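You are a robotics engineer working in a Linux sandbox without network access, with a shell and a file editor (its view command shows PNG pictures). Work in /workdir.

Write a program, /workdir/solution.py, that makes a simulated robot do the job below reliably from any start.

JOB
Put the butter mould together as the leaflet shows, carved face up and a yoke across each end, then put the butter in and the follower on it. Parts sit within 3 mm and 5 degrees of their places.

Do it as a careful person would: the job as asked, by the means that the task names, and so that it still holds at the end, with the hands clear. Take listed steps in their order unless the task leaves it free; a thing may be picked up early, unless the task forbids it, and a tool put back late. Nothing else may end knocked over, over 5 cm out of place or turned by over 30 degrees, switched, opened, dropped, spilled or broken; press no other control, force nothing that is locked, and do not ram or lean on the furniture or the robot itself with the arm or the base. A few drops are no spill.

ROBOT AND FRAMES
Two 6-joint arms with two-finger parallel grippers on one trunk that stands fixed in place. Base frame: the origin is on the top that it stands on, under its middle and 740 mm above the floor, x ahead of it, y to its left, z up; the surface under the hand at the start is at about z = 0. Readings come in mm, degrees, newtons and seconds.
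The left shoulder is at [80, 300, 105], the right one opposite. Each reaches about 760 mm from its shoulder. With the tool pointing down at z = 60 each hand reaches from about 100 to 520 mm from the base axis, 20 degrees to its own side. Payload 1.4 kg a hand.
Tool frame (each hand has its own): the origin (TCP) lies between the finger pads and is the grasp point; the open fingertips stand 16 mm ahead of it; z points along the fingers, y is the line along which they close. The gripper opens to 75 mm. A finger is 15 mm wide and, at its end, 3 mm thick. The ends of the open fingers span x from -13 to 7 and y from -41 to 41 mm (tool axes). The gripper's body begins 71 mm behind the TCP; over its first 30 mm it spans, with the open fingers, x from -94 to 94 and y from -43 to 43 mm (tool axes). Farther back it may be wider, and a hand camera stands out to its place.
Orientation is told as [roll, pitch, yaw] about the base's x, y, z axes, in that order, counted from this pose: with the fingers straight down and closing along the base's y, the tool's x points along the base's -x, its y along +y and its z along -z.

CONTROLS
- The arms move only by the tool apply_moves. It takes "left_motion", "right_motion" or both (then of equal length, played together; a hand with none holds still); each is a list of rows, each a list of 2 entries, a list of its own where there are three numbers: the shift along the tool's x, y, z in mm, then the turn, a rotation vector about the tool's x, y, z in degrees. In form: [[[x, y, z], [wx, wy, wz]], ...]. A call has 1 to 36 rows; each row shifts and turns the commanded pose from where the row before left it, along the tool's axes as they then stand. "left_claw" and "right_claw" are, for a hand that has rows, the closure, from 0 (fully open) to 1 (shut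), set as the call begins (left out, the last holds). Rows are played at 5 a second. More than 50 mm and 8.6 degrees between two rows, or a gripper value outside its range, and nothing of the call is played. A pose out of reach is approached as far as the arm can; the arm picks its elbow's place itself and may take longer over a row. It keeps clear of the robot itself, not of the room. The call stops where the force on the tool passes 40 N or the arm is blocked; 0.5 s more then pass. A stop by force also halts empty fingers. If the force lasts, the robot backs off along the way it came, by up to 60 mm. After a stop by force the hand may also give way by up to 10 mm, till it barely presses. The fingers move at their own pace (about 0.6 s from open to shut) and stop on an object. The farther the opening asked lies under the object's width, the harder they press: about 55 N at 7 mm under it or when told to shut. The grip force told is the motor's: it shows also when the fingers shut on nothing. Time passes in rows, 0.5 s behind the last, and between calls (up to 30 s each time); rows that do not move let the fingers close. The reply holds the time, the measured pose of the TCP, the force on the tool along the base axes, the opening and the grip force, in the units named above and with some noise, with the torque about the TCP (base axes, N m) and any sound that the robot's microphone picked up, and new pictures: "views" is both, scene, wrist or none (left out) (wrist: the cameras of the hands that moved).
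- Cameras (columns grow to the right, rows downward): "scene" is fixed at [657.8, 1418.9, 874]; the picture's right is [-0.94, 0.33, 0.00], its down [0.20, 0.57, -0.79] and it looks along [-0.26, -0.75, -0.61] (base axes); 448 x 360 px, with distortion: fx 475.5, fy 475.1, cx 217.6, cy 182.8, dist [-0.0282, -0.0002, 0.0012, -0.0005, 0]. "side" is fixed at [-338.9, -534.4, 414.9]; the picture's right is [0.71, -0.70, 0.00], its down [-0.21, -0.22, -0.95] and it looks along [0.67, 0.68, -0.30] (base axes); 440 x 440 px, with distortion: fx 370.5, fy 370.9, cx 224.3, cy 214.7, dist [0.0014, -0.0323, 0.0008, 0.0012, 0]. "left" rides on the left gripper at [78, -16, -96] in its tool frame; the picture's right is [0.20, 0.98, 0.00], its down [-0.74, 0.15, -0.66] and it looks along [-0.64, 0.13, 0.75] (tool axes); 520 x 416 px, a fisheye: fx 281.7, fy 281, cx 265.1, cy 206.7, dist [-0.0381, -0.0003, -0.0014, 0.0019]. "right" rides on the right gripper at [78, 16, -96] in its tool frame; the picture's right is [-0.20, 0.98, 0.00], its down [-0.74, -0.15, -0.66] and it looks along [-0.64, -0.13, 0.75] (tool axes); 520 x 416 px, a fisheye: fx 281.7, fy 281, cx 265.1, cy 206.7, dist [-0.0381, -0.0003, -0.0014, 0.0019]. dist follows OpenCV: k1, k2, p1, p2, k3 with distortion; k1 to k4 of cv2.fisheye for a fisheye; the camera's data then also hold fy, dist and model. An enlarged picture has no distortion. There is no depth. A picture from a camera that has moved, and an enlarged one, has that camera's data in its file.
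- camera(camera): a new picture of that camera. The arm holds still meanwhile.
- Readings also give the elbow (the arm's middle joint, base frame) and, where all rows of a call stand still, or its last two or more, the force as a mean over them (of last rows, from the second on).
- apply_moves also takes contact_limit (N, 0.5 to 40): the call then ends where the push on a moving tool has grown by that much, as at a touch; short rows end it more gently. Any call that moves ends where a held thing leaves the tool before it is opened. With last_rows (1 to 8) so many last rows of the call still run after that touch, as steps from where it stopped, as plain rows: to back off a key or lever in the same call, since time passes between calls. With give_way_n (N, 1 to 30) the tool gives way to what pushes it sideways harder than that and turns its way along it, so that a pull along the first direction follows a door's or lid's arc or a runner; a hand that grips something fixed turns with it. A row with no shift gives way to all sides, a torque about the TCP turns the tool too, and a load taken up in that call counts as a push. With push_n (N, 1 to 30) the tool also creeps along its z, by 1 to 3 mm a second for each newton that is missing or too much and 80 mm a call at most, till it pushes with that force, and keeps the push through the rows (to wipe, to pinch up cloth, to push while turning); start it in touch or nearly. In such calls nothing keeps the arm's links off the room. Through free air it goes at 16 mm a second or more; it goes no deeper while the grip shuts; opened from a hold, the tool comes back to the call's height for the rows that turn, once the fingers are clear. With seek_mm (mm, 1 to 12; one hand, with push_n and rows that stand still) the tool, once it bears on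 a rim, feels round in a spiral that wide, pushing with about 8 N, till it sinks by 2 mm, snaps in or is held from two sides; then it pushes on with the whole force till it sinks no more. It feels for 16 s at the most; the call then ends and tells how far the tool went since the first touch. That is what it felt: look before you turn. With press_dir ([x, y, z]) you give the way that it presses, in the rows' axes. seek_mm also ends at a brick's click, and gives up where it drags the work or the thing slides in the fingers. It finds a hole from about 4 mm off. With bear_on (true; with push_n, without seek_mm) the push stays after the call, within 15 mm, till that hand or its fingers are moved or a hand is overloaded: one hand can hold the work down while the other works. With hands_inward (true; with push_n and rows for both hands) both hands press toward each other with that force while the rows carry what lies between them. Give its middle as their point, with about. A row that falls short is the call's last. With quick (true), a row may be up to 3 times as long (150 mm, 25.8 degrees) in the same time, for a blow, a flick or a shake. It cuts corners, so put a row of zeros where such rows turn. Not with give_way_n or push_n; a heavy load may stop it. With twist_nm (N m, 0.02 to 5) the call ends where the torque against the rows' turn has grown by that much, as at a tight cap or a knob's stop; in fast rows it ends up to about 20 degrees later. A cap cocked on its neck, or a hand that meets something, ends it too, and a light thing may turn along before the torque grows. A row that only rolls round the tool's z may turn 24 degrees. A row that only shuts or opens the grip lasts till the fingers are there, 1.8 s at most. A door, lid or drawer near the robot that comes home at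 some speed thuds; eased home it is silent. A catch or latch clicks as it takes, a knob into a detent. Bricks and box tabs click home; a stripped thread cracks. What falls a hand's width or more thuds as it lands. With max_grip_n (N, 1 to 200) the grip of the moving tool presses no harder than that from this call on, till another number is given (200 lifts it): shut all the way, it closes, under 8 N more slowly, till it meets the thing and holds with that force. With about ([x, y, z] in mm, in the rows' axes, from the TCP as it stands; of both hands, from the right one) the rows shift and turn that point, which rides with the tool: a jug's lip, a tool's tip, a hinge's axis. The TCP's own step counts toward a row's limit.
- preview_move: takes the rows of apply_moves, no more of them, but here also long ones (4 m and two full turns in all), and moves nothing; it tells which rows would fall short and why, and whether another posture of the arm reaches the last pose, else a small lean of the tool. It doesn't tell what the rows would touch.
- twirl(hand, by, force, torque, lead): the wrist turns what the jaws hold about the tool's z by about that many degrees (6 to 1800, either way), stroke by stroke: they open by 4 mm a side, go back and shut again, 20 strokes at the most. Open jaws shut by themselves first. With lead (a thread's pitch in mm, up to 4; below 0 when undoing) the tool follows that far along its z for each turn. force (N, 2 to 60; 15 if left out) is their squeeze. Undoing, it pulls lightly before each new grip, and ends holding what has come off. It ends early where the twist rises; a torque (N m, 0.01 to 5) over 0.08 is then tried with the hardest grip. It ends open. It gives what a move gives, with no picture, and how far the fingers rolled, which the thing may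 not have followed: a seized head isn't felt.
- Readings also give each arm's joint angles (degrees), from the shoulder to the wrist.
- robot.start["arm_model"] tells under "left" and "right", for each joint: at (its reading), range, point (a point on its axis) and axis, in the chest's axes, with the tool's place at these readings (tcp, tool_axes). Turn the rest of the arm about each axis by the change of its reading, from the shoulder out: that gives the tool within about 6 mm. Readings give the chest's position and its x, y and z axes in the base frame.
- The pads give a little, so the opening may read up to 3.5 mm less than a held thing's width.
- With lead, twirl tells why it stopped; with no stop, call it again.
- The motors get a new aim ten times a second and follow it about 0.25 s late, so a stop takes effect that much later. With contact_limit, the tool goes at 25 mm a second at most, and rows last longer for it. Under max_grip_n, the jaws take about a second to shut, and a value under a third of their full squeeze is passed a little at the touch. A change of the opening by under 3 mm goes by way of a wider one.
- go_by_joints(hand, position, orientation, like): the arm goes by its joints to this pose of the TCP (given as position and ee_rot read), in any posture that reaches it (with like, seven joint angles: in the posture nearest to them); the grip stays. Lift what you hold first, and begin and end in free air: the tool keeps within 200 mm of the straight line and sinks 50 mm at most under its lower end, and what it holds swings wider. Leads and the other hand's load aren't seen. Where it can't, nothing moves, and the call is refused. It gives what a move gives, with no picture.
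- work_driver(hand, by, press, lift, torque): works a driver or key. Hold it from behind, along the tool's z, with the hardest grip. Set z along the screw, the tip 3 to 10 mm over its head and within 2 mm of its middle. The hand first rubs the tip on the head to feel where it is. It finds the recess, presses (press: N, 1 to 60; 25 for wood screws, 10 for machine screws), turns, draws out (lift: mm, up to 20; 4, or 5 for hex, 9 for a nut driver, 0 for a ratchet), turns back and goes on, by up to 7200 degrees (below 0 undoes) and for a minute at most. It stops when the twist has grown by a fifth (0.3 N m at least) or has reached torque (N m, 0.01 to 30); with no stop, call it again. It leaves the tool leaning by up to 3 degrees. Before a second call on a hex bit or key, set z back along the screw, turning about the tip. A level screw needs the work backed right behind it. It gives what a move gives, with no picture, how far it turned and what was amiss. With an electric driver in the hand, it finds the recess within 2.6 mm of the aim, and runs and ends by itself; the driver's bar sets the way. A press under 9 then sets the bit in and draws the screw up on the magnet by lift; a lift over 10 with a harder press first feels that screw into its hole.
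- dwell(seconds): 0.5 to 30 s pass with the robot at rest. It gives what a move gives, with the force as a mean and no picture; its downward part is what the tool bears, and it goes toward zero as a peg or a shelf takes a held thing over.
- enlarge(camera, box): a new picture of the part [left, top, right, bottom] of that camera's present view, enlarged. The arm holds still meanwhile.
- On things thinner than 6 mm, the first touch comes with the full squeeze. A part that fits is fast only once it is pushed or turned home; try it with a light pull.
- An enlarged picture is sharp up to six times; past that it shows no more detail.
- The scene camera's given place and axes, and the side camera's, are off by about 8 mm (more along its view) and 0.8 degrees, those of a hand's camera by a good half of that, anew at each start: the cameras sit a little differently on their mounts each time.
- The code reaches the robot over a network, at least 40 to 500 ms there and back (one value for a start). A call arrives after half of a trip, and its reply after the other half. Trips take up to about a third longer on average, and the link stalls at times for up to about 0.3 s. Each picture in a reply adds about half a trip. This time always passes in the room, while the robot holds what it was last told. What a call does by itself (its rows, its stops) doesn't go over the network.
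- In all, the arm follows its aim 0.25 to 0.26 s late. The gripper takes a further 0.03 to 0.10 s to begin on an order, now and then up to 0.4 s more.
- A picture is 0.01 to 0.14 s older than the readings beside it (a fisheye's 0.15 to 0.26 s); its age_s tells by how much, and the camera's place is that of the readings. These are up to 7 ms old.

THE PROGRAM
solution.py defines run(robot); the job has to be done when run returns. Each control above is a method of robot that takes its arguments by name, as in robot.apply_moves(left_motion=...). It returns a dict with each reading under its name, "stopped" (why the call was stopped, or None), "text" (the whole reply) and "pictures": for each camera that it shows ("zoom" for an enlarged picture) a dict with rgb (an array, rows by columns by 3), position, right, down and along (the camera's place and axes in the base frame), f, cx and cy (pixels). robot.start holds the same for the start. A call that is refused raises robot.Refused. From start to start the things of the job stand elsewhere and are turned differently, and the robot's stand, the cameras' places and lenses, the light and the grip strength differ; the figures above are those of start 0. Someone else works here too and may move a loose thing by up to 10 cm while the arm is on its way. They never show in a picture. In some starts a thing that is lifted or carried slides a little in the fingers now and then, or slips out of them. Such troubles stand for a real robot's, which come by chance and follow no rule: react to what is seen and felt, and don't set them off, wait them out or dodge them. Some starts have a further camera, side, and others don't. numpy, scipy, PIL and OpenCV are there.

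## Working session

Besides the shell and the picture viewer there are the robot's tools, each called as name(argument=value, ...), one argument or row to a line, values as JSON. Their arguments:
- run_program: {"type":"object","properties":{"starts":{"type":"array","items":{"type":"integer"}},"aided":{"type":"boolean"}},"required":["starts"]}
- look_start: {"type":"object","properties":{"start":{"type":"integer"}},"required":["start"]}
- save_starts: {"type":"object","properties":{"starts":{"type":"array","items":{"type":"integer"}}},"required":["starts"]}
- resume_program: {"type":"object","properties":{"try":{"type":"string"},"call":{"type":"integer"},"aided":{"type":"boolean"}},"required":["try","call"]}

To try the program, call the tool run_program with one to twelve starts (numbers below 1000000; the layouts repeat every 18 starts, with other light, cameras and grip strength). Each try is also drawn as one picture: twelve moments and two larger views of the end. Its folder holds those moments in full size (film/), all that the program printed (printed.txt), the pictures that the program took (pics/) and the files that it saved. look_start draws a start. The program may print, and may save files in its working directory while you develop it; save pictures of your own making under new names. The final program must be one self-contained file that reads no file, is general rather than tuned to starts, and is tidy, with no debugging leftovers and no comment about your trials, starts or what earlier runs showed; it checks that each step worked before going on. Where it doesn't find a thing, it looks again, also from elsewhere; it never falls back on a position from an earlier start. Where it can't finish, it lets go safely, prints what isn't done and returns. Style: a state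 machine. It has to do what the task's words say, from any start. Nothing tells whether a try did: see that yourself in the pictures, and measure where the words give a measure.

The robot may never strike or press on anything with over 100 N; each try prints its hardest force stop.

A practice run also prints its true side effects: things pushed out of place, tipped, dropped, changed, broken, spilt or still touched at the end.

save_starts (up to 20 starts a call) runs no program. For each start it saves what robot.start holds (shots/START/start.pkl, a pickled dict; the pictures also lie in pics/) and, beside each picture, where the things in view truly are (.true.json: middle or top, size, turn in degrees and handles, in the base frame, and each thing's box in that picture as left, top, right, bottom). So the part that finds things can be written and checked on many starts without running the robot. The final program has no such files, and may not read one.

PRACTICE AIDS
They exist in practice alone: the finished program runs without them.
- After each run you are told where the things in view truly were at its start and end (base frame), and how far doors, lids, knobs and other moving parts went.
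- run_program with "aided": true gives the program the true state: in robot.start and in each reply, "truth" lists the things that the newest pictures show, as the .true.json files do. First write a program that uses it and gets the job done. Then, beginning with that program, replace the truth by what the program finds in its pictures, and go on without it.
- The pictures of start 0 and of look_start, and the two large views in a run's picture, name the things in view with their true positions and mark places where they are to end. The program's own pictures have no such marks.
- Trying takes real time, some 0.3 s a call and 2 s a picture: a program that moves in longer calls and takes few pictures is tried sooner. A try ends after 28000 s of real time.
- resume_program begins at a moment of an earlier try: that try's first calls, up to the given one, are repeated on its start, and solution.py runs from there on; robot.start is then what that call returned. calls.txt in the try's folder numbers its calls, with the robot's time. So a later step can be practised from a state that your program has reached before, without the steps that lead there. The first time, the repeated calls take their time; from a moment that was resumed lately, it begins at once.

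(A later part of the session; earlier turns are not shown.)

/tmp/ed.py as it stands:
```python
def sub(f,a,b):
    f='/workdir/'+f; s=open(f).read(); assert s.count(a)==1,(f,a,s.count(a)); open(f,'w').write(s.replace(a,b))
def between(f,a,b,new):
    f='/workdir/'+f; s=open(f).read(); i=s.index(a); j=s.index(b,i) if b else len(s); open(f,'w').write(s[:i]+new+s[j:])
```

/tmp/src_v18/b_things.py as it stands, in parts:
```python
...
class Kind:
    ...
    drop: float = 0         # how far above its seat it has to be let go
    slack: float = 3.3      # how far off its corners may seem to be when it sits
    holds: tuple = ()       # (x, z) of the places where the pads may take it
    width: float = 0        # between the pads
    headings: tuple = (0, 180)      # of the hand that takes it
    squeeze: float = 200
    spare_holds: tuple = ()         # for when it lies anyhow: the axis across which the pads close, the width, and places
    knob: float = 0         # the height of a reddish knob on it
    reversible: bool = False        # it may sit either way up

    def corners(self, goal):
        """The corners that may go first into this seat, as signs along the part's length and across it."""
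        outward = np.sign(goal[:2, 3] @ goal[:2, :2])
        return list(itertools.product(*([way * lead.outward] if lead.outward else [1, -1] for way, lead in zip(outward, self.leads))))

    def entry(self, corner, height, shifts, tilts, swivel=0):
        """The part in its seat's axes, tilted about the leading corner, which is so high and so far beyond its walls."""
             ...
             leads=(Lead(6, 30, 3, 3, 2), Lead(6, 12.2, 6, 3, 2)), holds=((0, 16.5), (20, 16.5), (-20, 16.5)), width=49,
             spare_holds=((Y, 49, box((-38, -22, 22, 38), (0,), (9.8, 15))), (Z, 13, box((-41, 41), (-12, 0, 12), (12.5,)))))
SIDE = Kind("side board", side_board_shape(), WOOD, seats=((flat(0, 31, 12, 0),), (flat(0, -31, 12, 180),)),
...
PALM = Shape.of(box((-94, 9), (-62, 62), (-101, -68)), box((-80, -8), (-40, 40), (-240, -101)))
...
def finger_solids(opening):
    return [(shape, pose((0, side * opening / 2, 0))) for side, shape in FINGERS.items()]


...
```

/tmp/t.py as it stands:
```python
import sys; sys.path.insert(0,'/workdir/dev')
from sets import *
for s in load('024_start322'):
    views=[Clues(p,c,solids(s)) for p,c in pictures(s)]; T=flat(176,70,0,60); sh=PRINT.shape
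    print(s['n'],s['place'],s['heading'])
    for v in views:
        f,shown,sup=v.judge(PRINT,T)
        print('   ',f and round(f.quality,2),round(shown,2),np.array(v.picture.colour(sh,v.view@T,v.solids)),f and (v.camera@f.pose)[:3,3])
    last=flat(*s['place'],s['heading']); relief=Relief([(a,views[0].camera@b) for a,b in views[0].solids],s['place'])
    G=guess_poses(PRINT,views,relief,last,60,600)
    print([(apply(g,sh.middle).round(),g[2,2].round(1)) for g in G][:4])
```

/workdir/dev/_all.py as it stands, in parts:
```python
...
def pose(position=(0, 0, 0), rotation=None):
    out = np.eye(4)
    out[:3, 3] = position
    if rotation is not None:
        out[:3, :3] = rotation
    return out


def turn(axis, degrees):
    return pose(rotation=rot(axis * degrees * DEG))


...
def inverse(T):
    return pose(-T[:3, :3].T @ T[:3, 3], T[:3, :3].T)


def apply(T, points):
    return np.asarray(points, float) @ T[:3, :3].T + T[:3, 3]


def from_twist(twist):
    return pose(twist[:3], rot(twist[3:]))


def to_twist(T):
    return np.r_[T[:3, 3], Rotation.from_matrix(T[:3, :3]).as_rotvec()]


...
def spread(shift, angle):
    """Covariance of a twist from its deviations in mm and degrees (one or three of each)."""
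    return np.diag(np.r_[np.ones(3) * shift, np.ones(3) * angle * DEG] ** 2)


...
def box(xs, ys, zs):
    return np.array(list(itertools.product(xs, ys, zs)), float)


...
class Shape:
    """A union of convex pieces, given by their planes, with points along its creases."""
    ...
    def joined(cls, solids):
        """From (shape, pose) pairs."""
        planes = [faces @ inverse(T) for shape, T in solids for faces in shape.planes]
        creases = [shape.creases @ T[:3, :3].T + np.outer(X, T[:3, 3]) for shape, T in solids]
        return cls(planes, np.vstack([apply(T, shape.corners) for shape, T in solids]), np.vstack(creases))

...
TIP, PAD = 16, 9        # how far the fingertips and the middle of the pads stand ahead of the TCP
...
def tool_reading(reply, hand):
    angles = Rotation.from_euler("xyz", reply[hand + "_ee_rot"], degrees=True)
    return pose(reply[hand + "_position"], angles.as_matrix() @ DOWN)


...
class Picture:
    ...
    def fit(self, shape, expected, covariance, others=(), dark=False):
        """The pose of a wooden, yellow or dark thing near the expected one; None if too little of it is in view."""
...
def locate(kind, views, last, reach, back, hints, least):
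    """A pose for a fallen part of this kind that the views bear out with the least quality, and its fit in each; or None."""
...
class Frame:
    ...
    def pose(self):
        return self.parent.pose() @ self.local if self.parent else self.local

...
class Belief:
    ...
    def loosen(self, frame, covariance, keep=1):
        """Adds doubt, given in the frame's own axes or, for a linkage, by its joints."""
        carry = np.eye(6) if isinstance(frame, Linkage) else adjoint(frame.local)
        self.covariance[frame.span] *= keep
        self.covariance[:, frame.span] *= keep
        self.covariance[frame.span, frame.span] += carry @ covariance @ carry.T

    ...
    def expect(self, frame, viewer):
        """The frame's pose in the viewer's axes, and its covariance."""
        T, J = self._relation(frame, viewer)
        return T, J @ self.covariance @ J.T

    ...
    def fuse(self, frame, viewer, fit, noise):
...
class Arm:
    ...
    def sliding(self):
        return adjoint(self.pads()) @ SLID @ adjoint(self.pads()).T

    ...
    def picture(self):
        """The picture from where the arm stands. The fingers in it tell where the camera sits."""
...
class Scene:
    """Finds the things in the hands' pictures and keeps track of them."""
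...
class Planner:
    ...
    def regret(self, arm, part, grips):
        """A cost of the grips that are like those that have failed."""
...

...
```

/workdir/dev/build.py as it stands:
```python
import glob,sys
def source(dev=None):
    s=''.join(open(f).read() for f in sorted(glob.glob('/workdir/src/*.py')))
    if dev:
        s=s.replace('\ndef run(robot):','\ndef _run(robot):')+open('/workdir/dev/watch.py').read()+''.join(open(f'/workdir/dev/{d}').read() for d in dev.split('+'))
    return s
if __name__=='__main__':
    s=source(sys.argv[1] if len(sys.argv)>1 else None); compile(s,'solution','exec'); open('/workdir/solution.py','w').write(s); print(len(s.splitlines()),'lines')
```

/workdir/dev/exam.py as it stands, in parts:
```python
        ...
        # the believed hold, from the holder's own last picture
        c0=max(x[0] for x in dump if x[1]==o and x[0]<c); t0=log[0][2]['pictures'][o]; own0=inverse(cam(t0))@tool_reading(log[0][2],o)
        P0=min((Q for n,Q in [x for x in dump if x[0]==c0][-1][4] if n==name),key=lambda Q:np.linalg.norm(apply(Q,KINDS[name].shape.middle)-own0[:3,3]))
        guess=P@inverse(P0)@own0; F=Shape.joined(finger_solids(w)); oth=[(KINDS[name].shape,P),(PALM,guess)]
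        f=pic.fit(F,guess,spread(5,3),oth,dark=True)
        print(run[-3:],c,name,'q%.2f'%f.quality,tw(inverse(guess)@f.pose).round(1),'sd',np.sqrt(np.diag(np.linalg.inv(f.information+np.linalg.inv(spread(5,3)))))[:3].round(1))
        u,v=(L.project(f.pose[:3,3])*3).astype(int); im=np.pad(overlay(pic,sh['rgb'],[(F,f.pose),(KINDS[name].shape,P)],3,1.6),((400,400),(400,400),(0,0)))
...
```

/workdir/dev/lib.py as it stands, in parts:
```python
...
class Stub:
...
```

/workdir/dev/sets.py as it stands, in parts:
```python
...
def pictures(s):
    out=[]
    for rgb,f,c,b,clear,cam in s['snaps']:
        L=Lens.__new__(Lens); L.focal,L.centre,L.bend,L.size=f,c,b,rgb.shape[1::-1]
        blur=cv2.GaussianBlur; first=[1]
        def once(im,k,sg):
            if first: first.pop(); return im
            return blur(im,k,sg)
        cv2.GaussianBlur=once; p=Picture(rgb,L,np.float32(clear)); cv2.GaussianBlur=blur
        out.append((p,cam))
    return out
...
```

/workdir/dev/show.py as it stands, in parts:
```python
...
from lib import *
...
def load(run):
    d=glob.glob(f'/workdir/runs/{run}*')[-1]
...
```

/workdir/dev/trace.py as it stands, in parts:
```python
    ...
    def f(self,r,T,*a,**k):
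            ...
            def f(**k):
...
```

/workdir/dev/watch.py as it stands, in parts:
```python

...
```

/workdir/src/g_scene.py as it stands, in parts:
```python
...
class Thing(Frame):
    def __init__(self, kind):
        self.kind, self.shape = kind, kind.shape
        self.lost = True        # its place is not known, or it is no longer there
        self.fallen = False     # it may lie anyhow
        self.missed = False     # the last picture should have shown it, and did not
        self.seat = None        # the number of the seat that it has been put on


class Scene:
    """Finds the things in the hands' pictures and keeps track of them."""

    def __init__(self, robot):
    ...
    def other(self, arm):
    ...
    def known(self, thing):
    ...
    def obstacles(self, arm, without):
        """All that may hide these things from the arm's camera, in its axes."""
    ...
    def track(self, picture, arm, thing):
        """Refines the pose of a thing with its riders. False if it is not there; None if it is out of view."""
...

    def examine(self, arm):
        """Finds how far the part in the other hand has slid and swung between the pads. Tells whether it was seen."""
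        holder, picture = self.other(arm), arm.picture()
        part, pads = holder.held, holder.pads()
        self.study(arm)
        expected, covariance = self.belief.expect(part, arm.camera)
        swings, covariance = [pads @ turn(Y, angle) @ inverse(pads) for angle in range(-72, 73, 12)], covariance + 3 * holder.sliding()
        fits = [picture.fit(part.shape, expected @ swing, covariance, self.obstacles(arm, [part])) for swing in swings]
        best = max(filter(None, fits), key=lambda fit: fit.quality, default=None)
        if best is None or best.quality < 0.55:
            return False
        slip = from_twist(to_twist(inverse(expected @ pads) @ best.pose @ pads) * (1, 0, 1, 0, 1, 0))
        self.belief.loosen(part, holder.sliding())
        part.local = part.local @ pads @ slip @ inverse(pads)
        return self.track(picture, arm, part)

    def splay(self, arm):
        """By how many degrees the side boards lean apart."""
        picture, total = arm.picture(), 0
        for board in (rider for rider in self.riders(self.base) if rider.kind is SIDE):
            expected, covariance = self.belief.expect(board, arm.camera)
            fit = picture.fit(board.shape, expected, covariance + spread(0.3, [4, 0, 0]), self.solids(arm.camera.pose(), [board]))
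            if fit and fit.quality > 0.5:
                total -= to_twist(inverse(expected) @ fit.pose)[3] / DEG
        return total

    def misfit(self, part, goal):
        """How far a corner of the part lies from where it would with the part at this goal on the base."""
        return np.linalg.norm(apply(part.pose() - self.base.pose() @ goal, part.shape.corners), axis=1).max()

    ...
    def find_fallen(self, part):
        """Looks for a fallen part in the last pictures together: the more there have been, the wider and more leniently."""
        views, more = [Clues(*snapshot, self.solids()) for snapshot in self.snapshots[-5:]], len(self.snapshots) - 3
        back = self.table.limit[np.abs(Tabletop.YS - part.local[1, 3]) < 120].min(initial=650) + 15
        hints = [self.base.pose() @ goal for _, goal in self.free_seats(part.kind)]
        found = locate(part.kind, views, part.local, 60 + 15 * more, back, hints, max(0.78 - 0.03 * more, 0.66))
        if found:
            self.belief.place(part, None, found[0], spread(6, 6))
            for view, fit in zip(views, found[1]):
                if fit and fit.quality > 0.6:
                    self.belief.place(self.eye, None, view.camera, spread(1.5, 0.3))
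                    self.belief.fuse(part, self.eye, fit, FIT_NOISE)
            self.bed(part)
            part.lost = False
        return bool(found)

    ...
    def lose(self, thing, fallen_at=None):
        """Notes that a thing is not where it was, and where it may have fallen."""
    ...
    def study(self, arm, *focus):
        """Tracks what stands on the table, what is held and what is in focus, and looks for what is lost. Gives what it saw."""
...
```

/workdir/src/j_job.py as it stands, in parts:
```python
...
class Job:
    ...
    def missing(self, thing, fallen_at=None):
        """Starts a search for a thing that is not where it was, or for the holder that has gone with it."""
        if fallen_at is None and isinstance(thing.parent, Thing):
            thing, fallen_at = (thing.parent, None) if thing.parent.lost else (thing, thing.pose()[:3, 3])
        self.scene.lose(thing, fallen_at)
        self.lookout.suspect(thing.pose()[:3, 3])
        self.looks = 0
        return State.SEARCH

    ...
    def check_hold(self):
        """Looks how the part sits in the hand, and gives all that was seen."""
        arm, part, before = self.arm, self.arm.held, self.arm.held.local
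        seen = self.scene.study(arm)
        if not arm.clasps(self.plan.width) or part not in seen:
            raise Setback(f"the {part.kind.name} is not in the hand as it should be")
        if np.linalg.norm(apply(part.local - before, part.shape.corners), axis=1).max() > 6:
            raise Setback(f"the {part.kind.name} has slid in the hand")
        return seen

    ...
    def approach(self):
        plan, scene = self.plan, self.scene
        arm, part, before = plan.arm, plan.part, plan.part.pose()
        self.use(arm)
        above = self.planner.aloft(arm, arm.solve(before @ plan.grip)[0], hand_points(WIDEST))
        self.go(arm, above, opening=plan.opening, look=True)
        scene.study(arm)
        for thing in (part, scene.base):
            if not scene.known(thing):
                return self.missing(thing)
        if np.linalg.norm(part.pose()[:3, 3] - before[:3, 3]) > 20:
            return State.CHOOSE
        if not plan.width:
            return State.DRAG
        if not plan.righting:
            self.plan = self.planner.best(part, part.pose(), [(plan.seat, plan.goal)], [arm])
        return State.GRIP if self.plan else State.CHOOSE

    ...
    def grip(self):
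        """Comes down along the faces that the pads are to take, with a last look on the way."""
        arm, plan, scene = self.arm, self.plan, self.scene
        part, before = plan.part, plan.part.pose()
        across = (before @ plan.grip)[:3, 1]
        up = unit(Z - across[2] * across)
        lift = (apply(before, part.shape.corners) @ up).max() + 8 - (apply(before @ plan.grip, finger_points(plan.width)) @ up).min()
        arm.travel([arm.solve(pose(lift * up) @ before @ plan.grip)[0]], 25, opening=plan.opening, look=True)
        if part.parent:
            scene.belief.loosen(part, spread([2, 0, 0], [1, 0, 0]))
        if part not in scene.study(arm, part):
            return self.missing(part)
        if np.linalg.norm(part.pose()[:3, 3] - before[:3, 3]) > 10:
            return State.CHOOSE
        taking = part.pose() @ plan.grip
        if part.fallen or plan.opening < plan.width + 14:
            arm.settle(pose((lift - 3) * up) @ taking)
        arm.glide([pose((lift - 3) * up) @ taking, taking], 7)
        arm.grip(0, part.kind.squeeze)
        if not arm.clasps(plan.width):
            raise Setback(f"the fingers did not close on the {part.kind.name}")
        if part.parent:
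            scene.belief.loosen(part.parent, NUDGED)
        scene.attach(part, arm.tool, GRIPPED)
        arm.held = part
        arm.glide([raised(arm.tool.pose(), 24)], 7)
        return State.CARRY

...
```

```bash
cd /workdir/dev; sed -i 's/L.size=f,c,b,rgb.shape\[1::-1\]/L.size=f,c,b,rgb.shape[1::-1]; L.table=TABLE/' sets.py; timeout 300 python3 /tmp/t.py
```

```text
3 [178.46  81.31 140.2 ] 82.66212876500242
    0.77 0.63 [0.85 0.25] [178.6   65.75  -0.24]
    0.56 0.63 [0.96 0.27] [174.48  65.92  -3.19]
    0.67 0.63 [0.93 0.25] [177.8   64.35  -1.2 ]
[(array([180.,  65.,   9.]), np.float64(1.0)), (array([170.,  51.,  -3.]), np.float64(1.0)), (array([190.,  81.,  15.]), np.float64(0.9)), (array([199.,  75.,  25.]), np.float64(-0.3))]
4 [178.46  81.31 140.2 ] 82.66212876500242
    0.78 0.63 [0.85 0.25] [178.58  65.78  -0.25]
    0.55 0.63 [0.96 0.27] [177.97  64.68  -2.35]
    0.67 0.63 [0.93 0.25] [177.73  64.36  -1.27]
    0.84 0.58 [0.98 0.27] [178.04  66.68  -0.66]
[(array([179.,  66.,   8.]), np.float64(1.0)), (array([188.,  81.,  13.]), np.float64(1.0)), (array([171.,  56.,  -8.]), np.float64(1.0)), (array([169.,  72.,  19.]), np.float64(0.2))]
5 [178.46  81.31 140.2 ] 82.66212876500242
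    0.78 0.63 [0.85 0.25] [178.52  65.49  -0.42]
    0.54 0.63 [0.96 0.27] [178.36  64.32  -2.69]
    0.69 0.63 [0.93 0.25] [177.62  64.2   -1.3 ]
    0.84 0.58 [0.98 0.27] [178.05  66.65  -0.72]
    0.6 0.58 [1.   0.28] [177.03  67.31  -1.61]
[(array([180.,  66.,   9.]), np.float64(1.0)), (array([188.,  81.,  15.]), np.float64(0.9)), (array([168.,  50.,  11.]), np.float64(-1.0)), (array([186.,  62.,  20.]), np.float64(0.1))]
6 [178.46  81.31 140.2 ] 82.66212876500242
    0.58 0.63 [0.96 0.27] [174.44  66.38  -2.62]
    0.67 0.63 [0.93 0.25] [177.78  64.52  -1.12]
    0.84 0.58 [0.98 0.27] [178.04  66.68  -0.74]
    0.61 0.58 [1.   0.28] [177.07  67.29  -1.64]
    0.68 0.63 [0.9  0.26] [178.48  68.     0.81]
[(array([178.,  66.,   8.]), np.float64(1.0)), (array([190.,  82.,  14.]), np.float64(1.0)), (array([169.,  52.,  -5.]), np.float64(1.0)), (array([188.,  64.,  25.]), np.float64(0.3))]
```

```bash
cd /workdir/dev; python3 - <<'E'
s=open('exam.py').read()
s=s.replace("""    for c in map(int,re.findall(r'\\[(\\d+) \\d+s\\]   EXAMINED True',T)):""","""    S=Scene(Stub(log[0][2])); [a.picture() for a in S.arms]; mount={a.hand:inverse(a.camera.local) for a in S.arms}
    for c in map(int,re.findall(r'FALSIFIED(?:.*\\n)+?\\[(\\d+) \\d+s\\]   EXAMINED True',T)):""")
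s=s.replace("own0=inverse(cam(t0))@tool_reading(log[0][2],o)","own0=mount[o]")
s=s.replace("f=pic.fit(F,guess,spread(5,3),oth,dark=True)","f=pic.fit(F,guess,spread([5,3,5],1.5),oth,dark=True)")
s=s[:s.index("        u,v=")]
s=s.replace(""",'sd',np.sqrt(np.diag(np.linalg.inv(f.information+np.linalg.inv(spread(5,3)))))[:3].round(1))""",""",'pads',(apply(inverse(guess)@f.pose,PAD*Z)-PAD*Z).round(1))""")
open('exam2.py','w').write(s)
E
timeout 500 python3 exam2.py 024_start321,024_start323,024_start324,024_start325,024_start326
```

```text
321 86 side board q0.76 [ 0.1  0.1 -1.2 -0.1  2.1 -1.5] pads [ 0.4  0.1 -1.2]
321 188 end board q0.72 [-0.5  0.  -1.5  1.2  1.2  0.8] pads [-0.3 -0.2 -1.5]
321 256 yoke q0.73 [-1.2 -0.3 -1.6  0.5 -0.9 -2.8] pads [-1.3 -0.4 -1.7]
321 370 butter q0.65 [-2.3  0.1  0.7  0.2  0.4  0. ] pads [-2.3  0.1  0.7]
323 43 side board q0.70 [ 0.7 -1.2  0.7 -1.5  1.9 -0.8] pads [ 1.  -1.   0.7]
323 106 side board q0.82 [-0.1  0.6 -0.2 -0.3  0.7 -0.3] pads [ 0.   0.7 -0.2]
323 370 yoke q0.74 [-0.1  0.9  0.1  1.4  1.2  1.1] pads [0.1 0.7 0.1]
323 428 butter q0.71 [-0.5 -0.2  1.2 -1.   2.7 -0.3] pads [-0.  -0.   1.2]
324 81 side board q0.74 [-0.3  0.6  1.1 -0.3  0.5  1. ] pads [-0.2  0.6  1.1]
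324 126 end board q0.74 [-0.9 -0.5  0.8  0.2  1.1 -2.7] pads [-0.7 -0.6  0.8]
324 175 end board q0.75 [3.2 0.4 3.8 0.7 1.  1.2] pads [3.4 0.3 3.8]
325 14 print block q0.84 [-1.4 -0.   2.3 -1.8  2.9 -1.1] pads [-1.   0.2  2.3]
325 117 side board q0.77 [ 0.5 -0.3  2.  -2.7  1.9 -0.5] pads [0.8 0.1 2. ]
325 192 end board q0.70 [-0.8 -0.4  0.6 -1.1  1.5 -0.7] pads [-0.6 -0.2  0.6]
325 398 yoke q0.76 [-0.1 -3.9  1.9 -3.1  0.7 -0.7] pads [ 0.  -3.4  1.9]
325 433 butter q0.81 [-2.5 -0.   3.2 -1.2  4.7 -0.9] pads [-1.8  0.2  3.1]
326 146 end board q0.81 [0.7 3.5 1.3 3.7 0.1 0.5] pads [0.7 2.9 1.2]
326 189 end board q0.75 [ 0.8  0.4  0.8 -0.4 -0.9  0.4] pads [0.6 0.5 0.8]
326 320 butter q0.78 [-0.1  4.7  2.5  1.5  3.  -0.8] pads [0.4 4.5 2.5]
326 372 follower q0.70 [ 0.4  0.3 -1.2 -0.8  0.8  0. ] pads [ 0.6  0.4 -1.2]
```

```bash
cd /workdir; python3 - <<'E'
exec(open('/tmp/ed.py').read())
between('src/g_scene.py','    def examine(self, arm):','    def splay(self, arm):','''    def examine(self, arm):
        """Finds how far the part in the other hand has slid and swung, as seen against its fingers. Tells whether it was seen."""
        holder, picture = self.other(arm), arm.picture()
        part, pads = holder.held, holder.pads()
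        self.study(arm)
        self.belief.loosen(holder.tool, spread(3, 0))
        expected, covariance = self.belief.expect(holder.tool, arm.camera)
        fingers = picture.fit(Shape.joined(finger_solids(holder.opening)), expected, covariance + spread(1, 1),
                              [(PALM, expected), (part.shape, expected @ part.local)], dark=True)
        if fingers and fingers.quality > 0.6:
            self.belief.fuse(holder.tool, arm.camera, fingers, spread(0.9, 2))
        expected, covariance = self.belief.expect(part, arm.camera)
        swings, covariance = [pads @ turn(Y, angle) @ inverse(pads) for angle in range(-72, 73, 12)], covariance + 3 * holder.sliding()
        fits = [picture.fit(part.shape, expected @ swing, covariance, self.obstacles(arm, [part])) for swing in swings]
        best = max(filter(None, fits), key=lambda fit: fit.quality, default=None)
        if best is None or best.quality < 0.55:
            return False
        slip = pads @ from_twist(to_twist(inverse(expected @ pads) @ best.pose @ pads) * (1, 0, 1, 0, 1, 0)) @ inverse(pads)
        if part.shift(slip, np.eye(4)) > 3.5:
            self.belief.loosen(part, holder.sliding())
            part.local = part.local @ slip
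        return self.track(picture, arm, part)

''')
sub('src/g_scene.py',"""        self.seat = None        # the number of the seat that it has been put on
""","""        self.seat = None        # the number of the seat that it has been put on

    def shift(self, A, B):
        \"\"\"How far a corner of it moves at most between two poses.\"\"\"
        return np.linalg.norm(apply(A - B, self.shape.corners), axis=1).max()
""")
sub('src/g_scene.py',"return np.linalg.norm(apply(part.pose() - self.base.pose() @ goal, part.shape.corners), axis=1).max()","return part.shift(part.pose(), self.base.pose() @ goal)")
sub('src/j_job.py',"if np.linalg.norm(apply(part.local - before, part.shape.corners), axis=1).max() > 6:","if part.shift(part.local, before) > 6:")
sub('src/g_scene.py',"""        found = locate(part.kind, views, part.local, 60 + 15 * more, back, hints, max(0.78 - 0.03 * more, 0.66))
""","""        found = locate(part.kind, views, part.local, 60 + 15 * more, back, hints, max(0.78 - 0.04 * more, 0.63) - part.kind.faint)
""")
sub('src/b_things.py',"""    reversible: bool = False ""","""    faint: float = 0        # the share of its creases that does not show from afar
    reversible: bool = False """)
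sub('src/b_things.py',"(Z, 13, box((-41, 41), (-12, 0, 12), (12.5,)))))","(Z, 13, box((-41, 41), (-12, 0, 12), (12.5,)))), faint=0.12)")
E
awk -F'[][ ]' '$2>=268 && $2<=301' runs/024_start325/trace.txt | grep -v "glide\|settle\|track side\|track end\|track print\|SEARCH" | cut -c1-140 | head -32; echo; grep -n -B14 -A14 "sits end board.*False" runs/024_start326/trace.txt | grep -v "glide\|settle" | cut -c1-150 | head -40
```

```text
[268 776s]   found yoke [452.1 -77.7  -0. ] -167 tilt 0
[268 776s] == CHOOSE 
[268 776s] plan yoke left x 0 lean 21 seat 1 cost 4.7 [452.1 -77.7  -0. ]
[268 776s] == CALIBRATE yoke
[268 776s] == APPROACH yoke
[269 780s]   track yoke False s0.0 q0.20 [ 0.5 -4.4  0.2  0.1  0.2  2.6] q0.50 [-7.5  6.7  4.1 -0.5  0.   0. ]
[270 785s]   found yoke [452.8 -76.4  -0. ] -166 tilt 0
[270 785s] == CHOOSE 
[270 785s] plan yoke left x 0 lean 21 seat 1 cost 4.6 [452.8 -76.4  -0. ]
[270 785s] == CALIBRATE yoke
[270 785s] == APPROACH yoke
[271 789s]   track yoke False s0.0 q0.23 [ 1.6 -2.7 -0.2 -0.   0.2  1.5] q0.44 [-5.9  8.6  3.1 -0.3  0.  -0.5]
[272 794s]   found yoke [452.8 -78.9   0. ] -167 tilt 0
[272 794s] == CHOOSE 
[272 794s] plan yoke left x 0 lean 21 seat 1 cost 4.6 [452.8 -78.9   0. ]
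[272 794s] == CALIBRATE yoke
[272 794s] == APPROACH yoke
[273 797s]   track yoke True s6.3 q0.55 [ 0.9  6.   1.5 -0.9  0.4 -0.3] q0.48 [-6.7  5.9  4.  -0.5  0.  -0.4]
[273 797s] == GRIP yoke
[276 804s]    grip (0, 200) w 0.0 N 45.3
[276 804s] !! Setback the fingers did not close on the yoke
[276 804s] == RECOVER yoke
[277 805s]    grip (20.0,) w 20.0 N 0.0
[278 807s] == CHOOSE 
[278 807s] plan yoke right x 44 lean 35 seat 0 cost 6.2 [452.8 -85.6   0. ]
[278 807s] == CALIBRATE yoke
[280 820s] == APPROACH yoke
[281 825s]   track yoke False s0.0 q0.39 [-0.4 -0.   1.3  0.1 -0.  -0.3] q0.55 [16.5 -0.4  4.1  0.5 -0.  -0.5]
[282 831s]   track butter True s3.6 q0.80 [ 1.1 -5.   2.  -0.6 -1.  -0.5]
[287 856s]   found yoke [452.8 -81.2   0. ] -167 tilt 0
[287 856s] == CHOOSE 
[287 856s] plan yoke right x 44 lean 35 seat 0 cost 6.2 [452.8 -81.2   0. ]

157-[112 229s]   track end board None s0.0 q0.64 [ 0.  -0.8 -0.4 -0.1 -0.1  0.1] q0.64 [-0.3 -1.3 -1.4 -0.2 -0.3  0. ]
158-[112 229s] == SEARCH 
159-[113 235s]   track side board None s0.0 q0.69 [-0.3  0.5 -2.5  0.2  0.3  0. ] q0.70 [-1.4  0.4 -4.6 -0.2  1.7  0.2]
160-[113 235s]   track side board True s1.2 q0.86 [ 0.  -0.7 -2.  -0.9  0.1 -0.1]
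161-[113 235s]   track print block None s0.0
162-[113 235s]   track end board True s0.7 q0.71 [-0.6  0.9 -0.3  0.3 -0.2 -0.8] q0.70 [-1.6  1.6 -1.5  0.3 -0.7 -1. ]
163-[113 235s] == SEARCH 
164-[114 240s]   track side board True s1.3 q0.76 [-0.7  1.1 -0.5 -0.3  0.1  0.1] q0.79 [-3.1 -0.3  1.5 -1.7  0.6  0.1]
165-[114 240s]   track side board True s0.7 q0.74 [ 0.5 -0.1 -1.2 -0.  -0.1 -0.1] q0.70 [ 1.6  0.3 -0.6  0.5 -0.4 -0.2]
166-[114 240s]   track print block None s0.0 q0.49 [-0.4  2.5 -0.8 -0.  -0.2  0.1] q0.41 [  2.5  -3.5   7.6  -1.6 -10.7   0.3]
167-[114 240s]   track end board None s0.0 q0.64 [-0.9  0.7  0.3  0.  -0.1  0.4] q0.64 [-1.2  1.   0.4  0.3  0.1  0.7]
168-[114 240s]   FALLEN end board True 3 [275.7 -82.2  21.8] up [ 0.5 -0.9  0.1]
169-[114 240s] == SEARCH 
170-[114 240s] == CHOOSE 
171:[114 240s] sits end board [-84.4 -87.5  -4.5 -84.2 -11.3 -31.9] m131.7 False
172-[117 240s] plan end board right x 0 lean 110 seat None cost 41.0 [ 279.  -117.9   17.9] RIGHTING [ 0.  -3.5 50. ] 59 71
173-[117 240s] == CALIBRATE end board
174-[117 240s] == APPROACH end board
175-[118 271s] == GRIP end board
176-[119 274s] == SEARCH 
177-[120 278s]   track side board None s0.0 q0.63 [-0.2  0.1 -0.5  0.1 -0.1 -0. ] q0.65 [-0.2  0.5 -0.2  1.  -0.5 -0.3]
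178-[120 278s]   track side board None s0.0
179-[120 278s]   track print block None s0.0
180-[120 278s]   track end board None s0.0 q0.69 [-0.2  0.3  0.1  0.2 -0.2  0.1] q0.68 [-0.5  1.1 -0.3  0.6 -0.4  0.3]
181-[120 278s] == SEARCH 
182-[121 283s]   track side board True s0.8 q0.81 [-0.5  0.  -0.4  0.  -0.1 -0.1]
183-[121 283s]   track side board True s1.0 q0.90 [ 0.8 -0.1 -0.   0.1  0.2 -0.1]
184-[121 283s]   track print block None s0.0 q0.50 [-0.1 -0.6  0.1  0.1 -0.1 -0.1] q0.54 [-1.9 -1.   1.9  1.   0.3 -0.5]
185-[121 283s]   track end board True s0.6 q0.78 [-0.2  0.1  0.4  0.   0.   0.4] q0.77 [ 0.4  0.2  1.7 -0.1  0.3  0.6]
186-[121 283s] == SEARCH 
187-[122 292s]   track side board True s0.7 q0.91 [-0.  -0.   0.8  0.1  0.1 -0.3]
188-[122 292s]   track side board True s0.8 q0.71 [ 0.3 -0.6  0.4  0.   0.   0.1] q0.74 [-0.  -2.1  1.1 -1.   0.6  0.5]
189-[122 292s]   track print block None s0.0 q0.64 [ 0.1  2.3 -0.1 -0.  -0.1 -0.2] q0.54 [ 0.3 -1.8  1.9  1.1 -0.9  0.1]
190-[122 292s]   track end board True s0.8 q0.84 [ 0.9 -0.  -0.8  0.1 -0.4 -0. ]
191-[122 292s]   FALLEN end board True 3 [275.  -81.7  22.1] up [ 0.5 -0.9  0.1]
192-[122 292s] == SEARCH 
193-[122 292s] == CHOOSE 
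194:[122 292s] sits end board [-84.7 -86.3  -4.5 -83.7 -10.9 -32. ] m131.1 False
195-[125 292s] plan end board left x 0 lean 80 seat None cost 41.0 [ 278.2 -117.3   17.7] RIGHTING [ 0.  -3.5 50. ] 59 75
196-[125 292s] == CALIBRATE end board
```

```bash
cd /workdir; python3 - <<'E'
exec(open('/tmp/ed.py').read())
between('src/j_job.py','        """Starts a search for a thing that is not where it was','        self.scene.lose(thing, fallen_at)','''        """Starts a search for a thing that is not where it was, or for the holder that has gone with it."""
        if fallen_at is None and isinstance(thing.parent, Thing) and thing.parent.lost:
            thing = thing.parent
        if fallen_at is None and thing.kind.seats and (thing.parent or thing.sought):
            fallen_at = thing.pose()[:3, 3]
        thing.sought = True
''')
sub('src/g_scene.py',"""        self.seat = None        # the number""","""        self.sought = False     # it has been searched for before, so it may not be standing as it seems
        self.seat = None        # the number""")
sub('src/j_job.py',"""        if part not in scene.study(arm, part):
            return self.missing(part)
        if np.linalg.norm(part.pose()[:3, 3] - before[:3, 3]) > 10:""","""        if part not in scene.study(arm, part) and (part.missed or not self.planner.regret(arm, part, plan.grip[None])):
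            self.planner.failures.append(plan)
            self.setbacks += 1
            return self.missing(part)
        if np.linalg.norm(part.pose()[:3, 3] - before[:3, 3]) > 10:""")
sub('src/j_job.py',"""            if not scene.known(thing):
                return self.missing(thing)
""","""            if not scene.known(thing):
                self.setbacks += 1
                return self.missing(thing)
""")
E
grep -n "sits end" runs/024_start326/trace.txt | cut -c1-120;  awk -F'[][ ]' '$2>=205 && $2<=222' runs/024_start326/trace.txt | grep -v "track side\|track print\|SEARCH" | cut -c1-150 | tail -36
```

```text
171:[114 240s] sits end board [-84.4 -87.5  -4.5 -84.2 -11.3 -31.9] m131.7 False
194:[122 292s] sits end board [-84.7 -86.3  -4.5 -83.7 -10.9 -32. ] m131.1 False
267:[175 446s] sits end board [-5.7  0.6  4.7  0.1  4.  -1.3] m8.9 False
269:[176 451s] sits end board [-6.3  0.6  4.2  0.   4.5 -1.3] m9.2 False
272:[178 462s] sits end board [-0.4 -0.4  0.7 -0.4 -0.5 -0.2] m1.4 True
336:[220 561s] sits end board [0.2 3.2 2.5 2.9 0.4 2.8] m5.3 False
338:[221 565s] sits end board [0.5 2.8 2.3 2.5 0.3 2.7] m4.8 False
343:[223 573s] sits end board [ 0.1 -0.3  0.1  0.  -0.3  0. ] m0.4 True
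[205 535s]    glide want [ 2.7  5.6 53.5] got [ 0.8  0.8 54.4] [0.9 0.3 0.5] F [-1.6 -3.1  1.2]
[206 536s]    glide want [ 3.   5.4 51.5] got [ 0.5  0.4 52.7] [1.  0.6 0.3] F [-1.5 -1.6  1.1]
[207 538s]    glide want [ 1.   2.2 48.6] got [-1.5  0.1 48.9] [0.4 0.5 0.4] F [ 0.9  1.3 -1.7]
[208 539s]    glide want [ 1.1  1.  41. ] got [-0.2  0.2 41.2] [0.2 0.4 0.3] F [ 0.1 -0.6  0.4]
[209 540s]    glide want [ 0.5  0.5 33.5] got [-0.5 -0.  34.1] [0.3 0.4 0.4] F [-0.1  0.2 -0.2]
[210 542s]    glide want [ 0.3  0.2 26. ] got [-1.3  0.4 25.5] [0.1 0.4 0.5] F [-0.9 -0.2  0.3]
[211 542s]   track base True s0.9 q0.77 [ 1.4 -0.8 -0.3 -0.2 -0.   0.1] q0.77 [ 1.2 -0.6 -0.2 -0.1  0.   0.2]
[211 542s]   track end board True s0.2 q0.89 [ 0.4 -0.  -0.2 -0.1 -0.1  0. ]
[211 542s]   SPLAY 0.4 q0.86 [-0.   0.   0.  -0.1  0.1  0.2] q0.78 [-0.2  0.2 -0.1 -0.4 -0.   0. ]
[212 544s]    glide want [ 0.7 -0.1 21.5] got [-0.3 -0.7 21.7] [0.1 0.1 0.2] F [-1.3  1.3  0.8]
[213 546s]    glide want [ 0.3 -0.1 13.5] got [-0.6 -0.6 13.7] [0.1 0.1 0.3] F [0.6 0.5 0.6]
[214 547s]    glide want [ 0.2 -0.   5.5] got [-1.2 -0.1  4.9] [0.1 0.1 0.4] F [ 0.8 -0.2  1.1]
[215 548s]    glide want [ 0.6 -0.1 -2.5] got [-0.7 -0.6  0.6] [0.2 0.3 0.3] F [ 0.8  1.2 15.2]
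[216 550s]    glide want [-0.7 -0.6  0.6] got [-1.1 -0.7  1. ] [0.3 0.4 0.2] F [-0.2 -0.6  8.3]
[216 550s]   track base True s1.0 q0.82 [-0.5  1.1  0.1 -0.2  0.2 -0.4]
[216 550s]   track butter True s4.3 q0.61 [-1.6 -2.   2.5 -0.1 -0.3 -0.3] q0.72 [ 3.9 -9.1 -1.6 -0.1  0.1  0.8]
[216 550s]   track end board True s0.8 q0.78 [ 1.  -0.1  0.2 -0.2 -1.2  0.1] q0.79 [ 3.5 -0.  -0.4 -0.3 -2.4  0.2]
[216 550s]   HELDFIT end board m3.2 [ 2.3 -0.3  1.5 -0.3 -1.3  0.6]
[216 550s] == RELEASE end board
[217 552s]    grip (24,) w 24.3 N 0.1
[218 554s]    glide err [0.5 0.4 0.5] [-0.2 -0.2  0.2] w 24.3
[218 554s] == INSPECT end board
[219 556s]   track end board True s3.5 q0.71 [ 2.4 -0.1  1.4 -0.   0.4  0.3] q0.79 [ 4.4  5.1  2.   4.1 -2.3  2.7]
[220 561s]   track end board True s1.8 q0.80 [-1.4 -2.1  1.  -1.3  0.8 -0.4]
[220 561s] sits end board [0.2 3.2 2.5 2.9 0.4 2.8] m5.3 False
[221 565s]   track end board True s1.6 q0.76 [ 1.2 -2.  -1.  -1.7 -0.7 -0.4] q0.78 [ 0.  -1.8 -2.9 -0.9  0.1 -1.9]
[221 565s] sits end board [0.5 2.8 2.3 2.5 0.3 2.7] m4.8 False
[222 570s]   track end board None s0.0
```

```bash
cd /workdir; python3 dev/build.py; python3 - <<'E'
import re,ast,collections
s=open('/workdir/solution.py').read(); t=ast.parse(s); words=collections.Counter(re.findall(r'\w+',s))
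names=set()
for n in ast.walk(t):
    if isinstance(n,(ast.FunctionDef,ast.ClassDef)): names.add(n.name)
    if isinstance(n,ast.Name) and isinstance(n.ctx,ast.Store): names.add(n.id)
    if isinstance(n,ast.Attribute) and isinstance(n.ctx,ast.Store): names.add(n.attr)
    if isinstance(n,ast.alias): names.add(n.asname or n.name)
print([n for n in names if words[n]<2]); print(max(map(len,s.splitlines())))
E
cd dev; timeout 550 python3 mock2.py 7 | grep -v "gap\|view ok" | uniq -c | head; cd ..; python3 dev/build.py trace.py; cp -r src /tmp/src_v19
```

```text
2339 lines
['set_down', 'insert', 'receive', 'calibrate', 'release', 'approach', 'offer', 'recover', 'tamp']
151
      6 insert: the side board is not in its seat yet
      6 insert: the end board is not in its seat yet
      2 insert: the follower is not in its seat yet
      1 The mould is together, with the butter and the follower in it.
      1 real 19 s cpu 19 s calls 600 pics 4
      1 7 sim time 1258 pics 123
2471 lines
```

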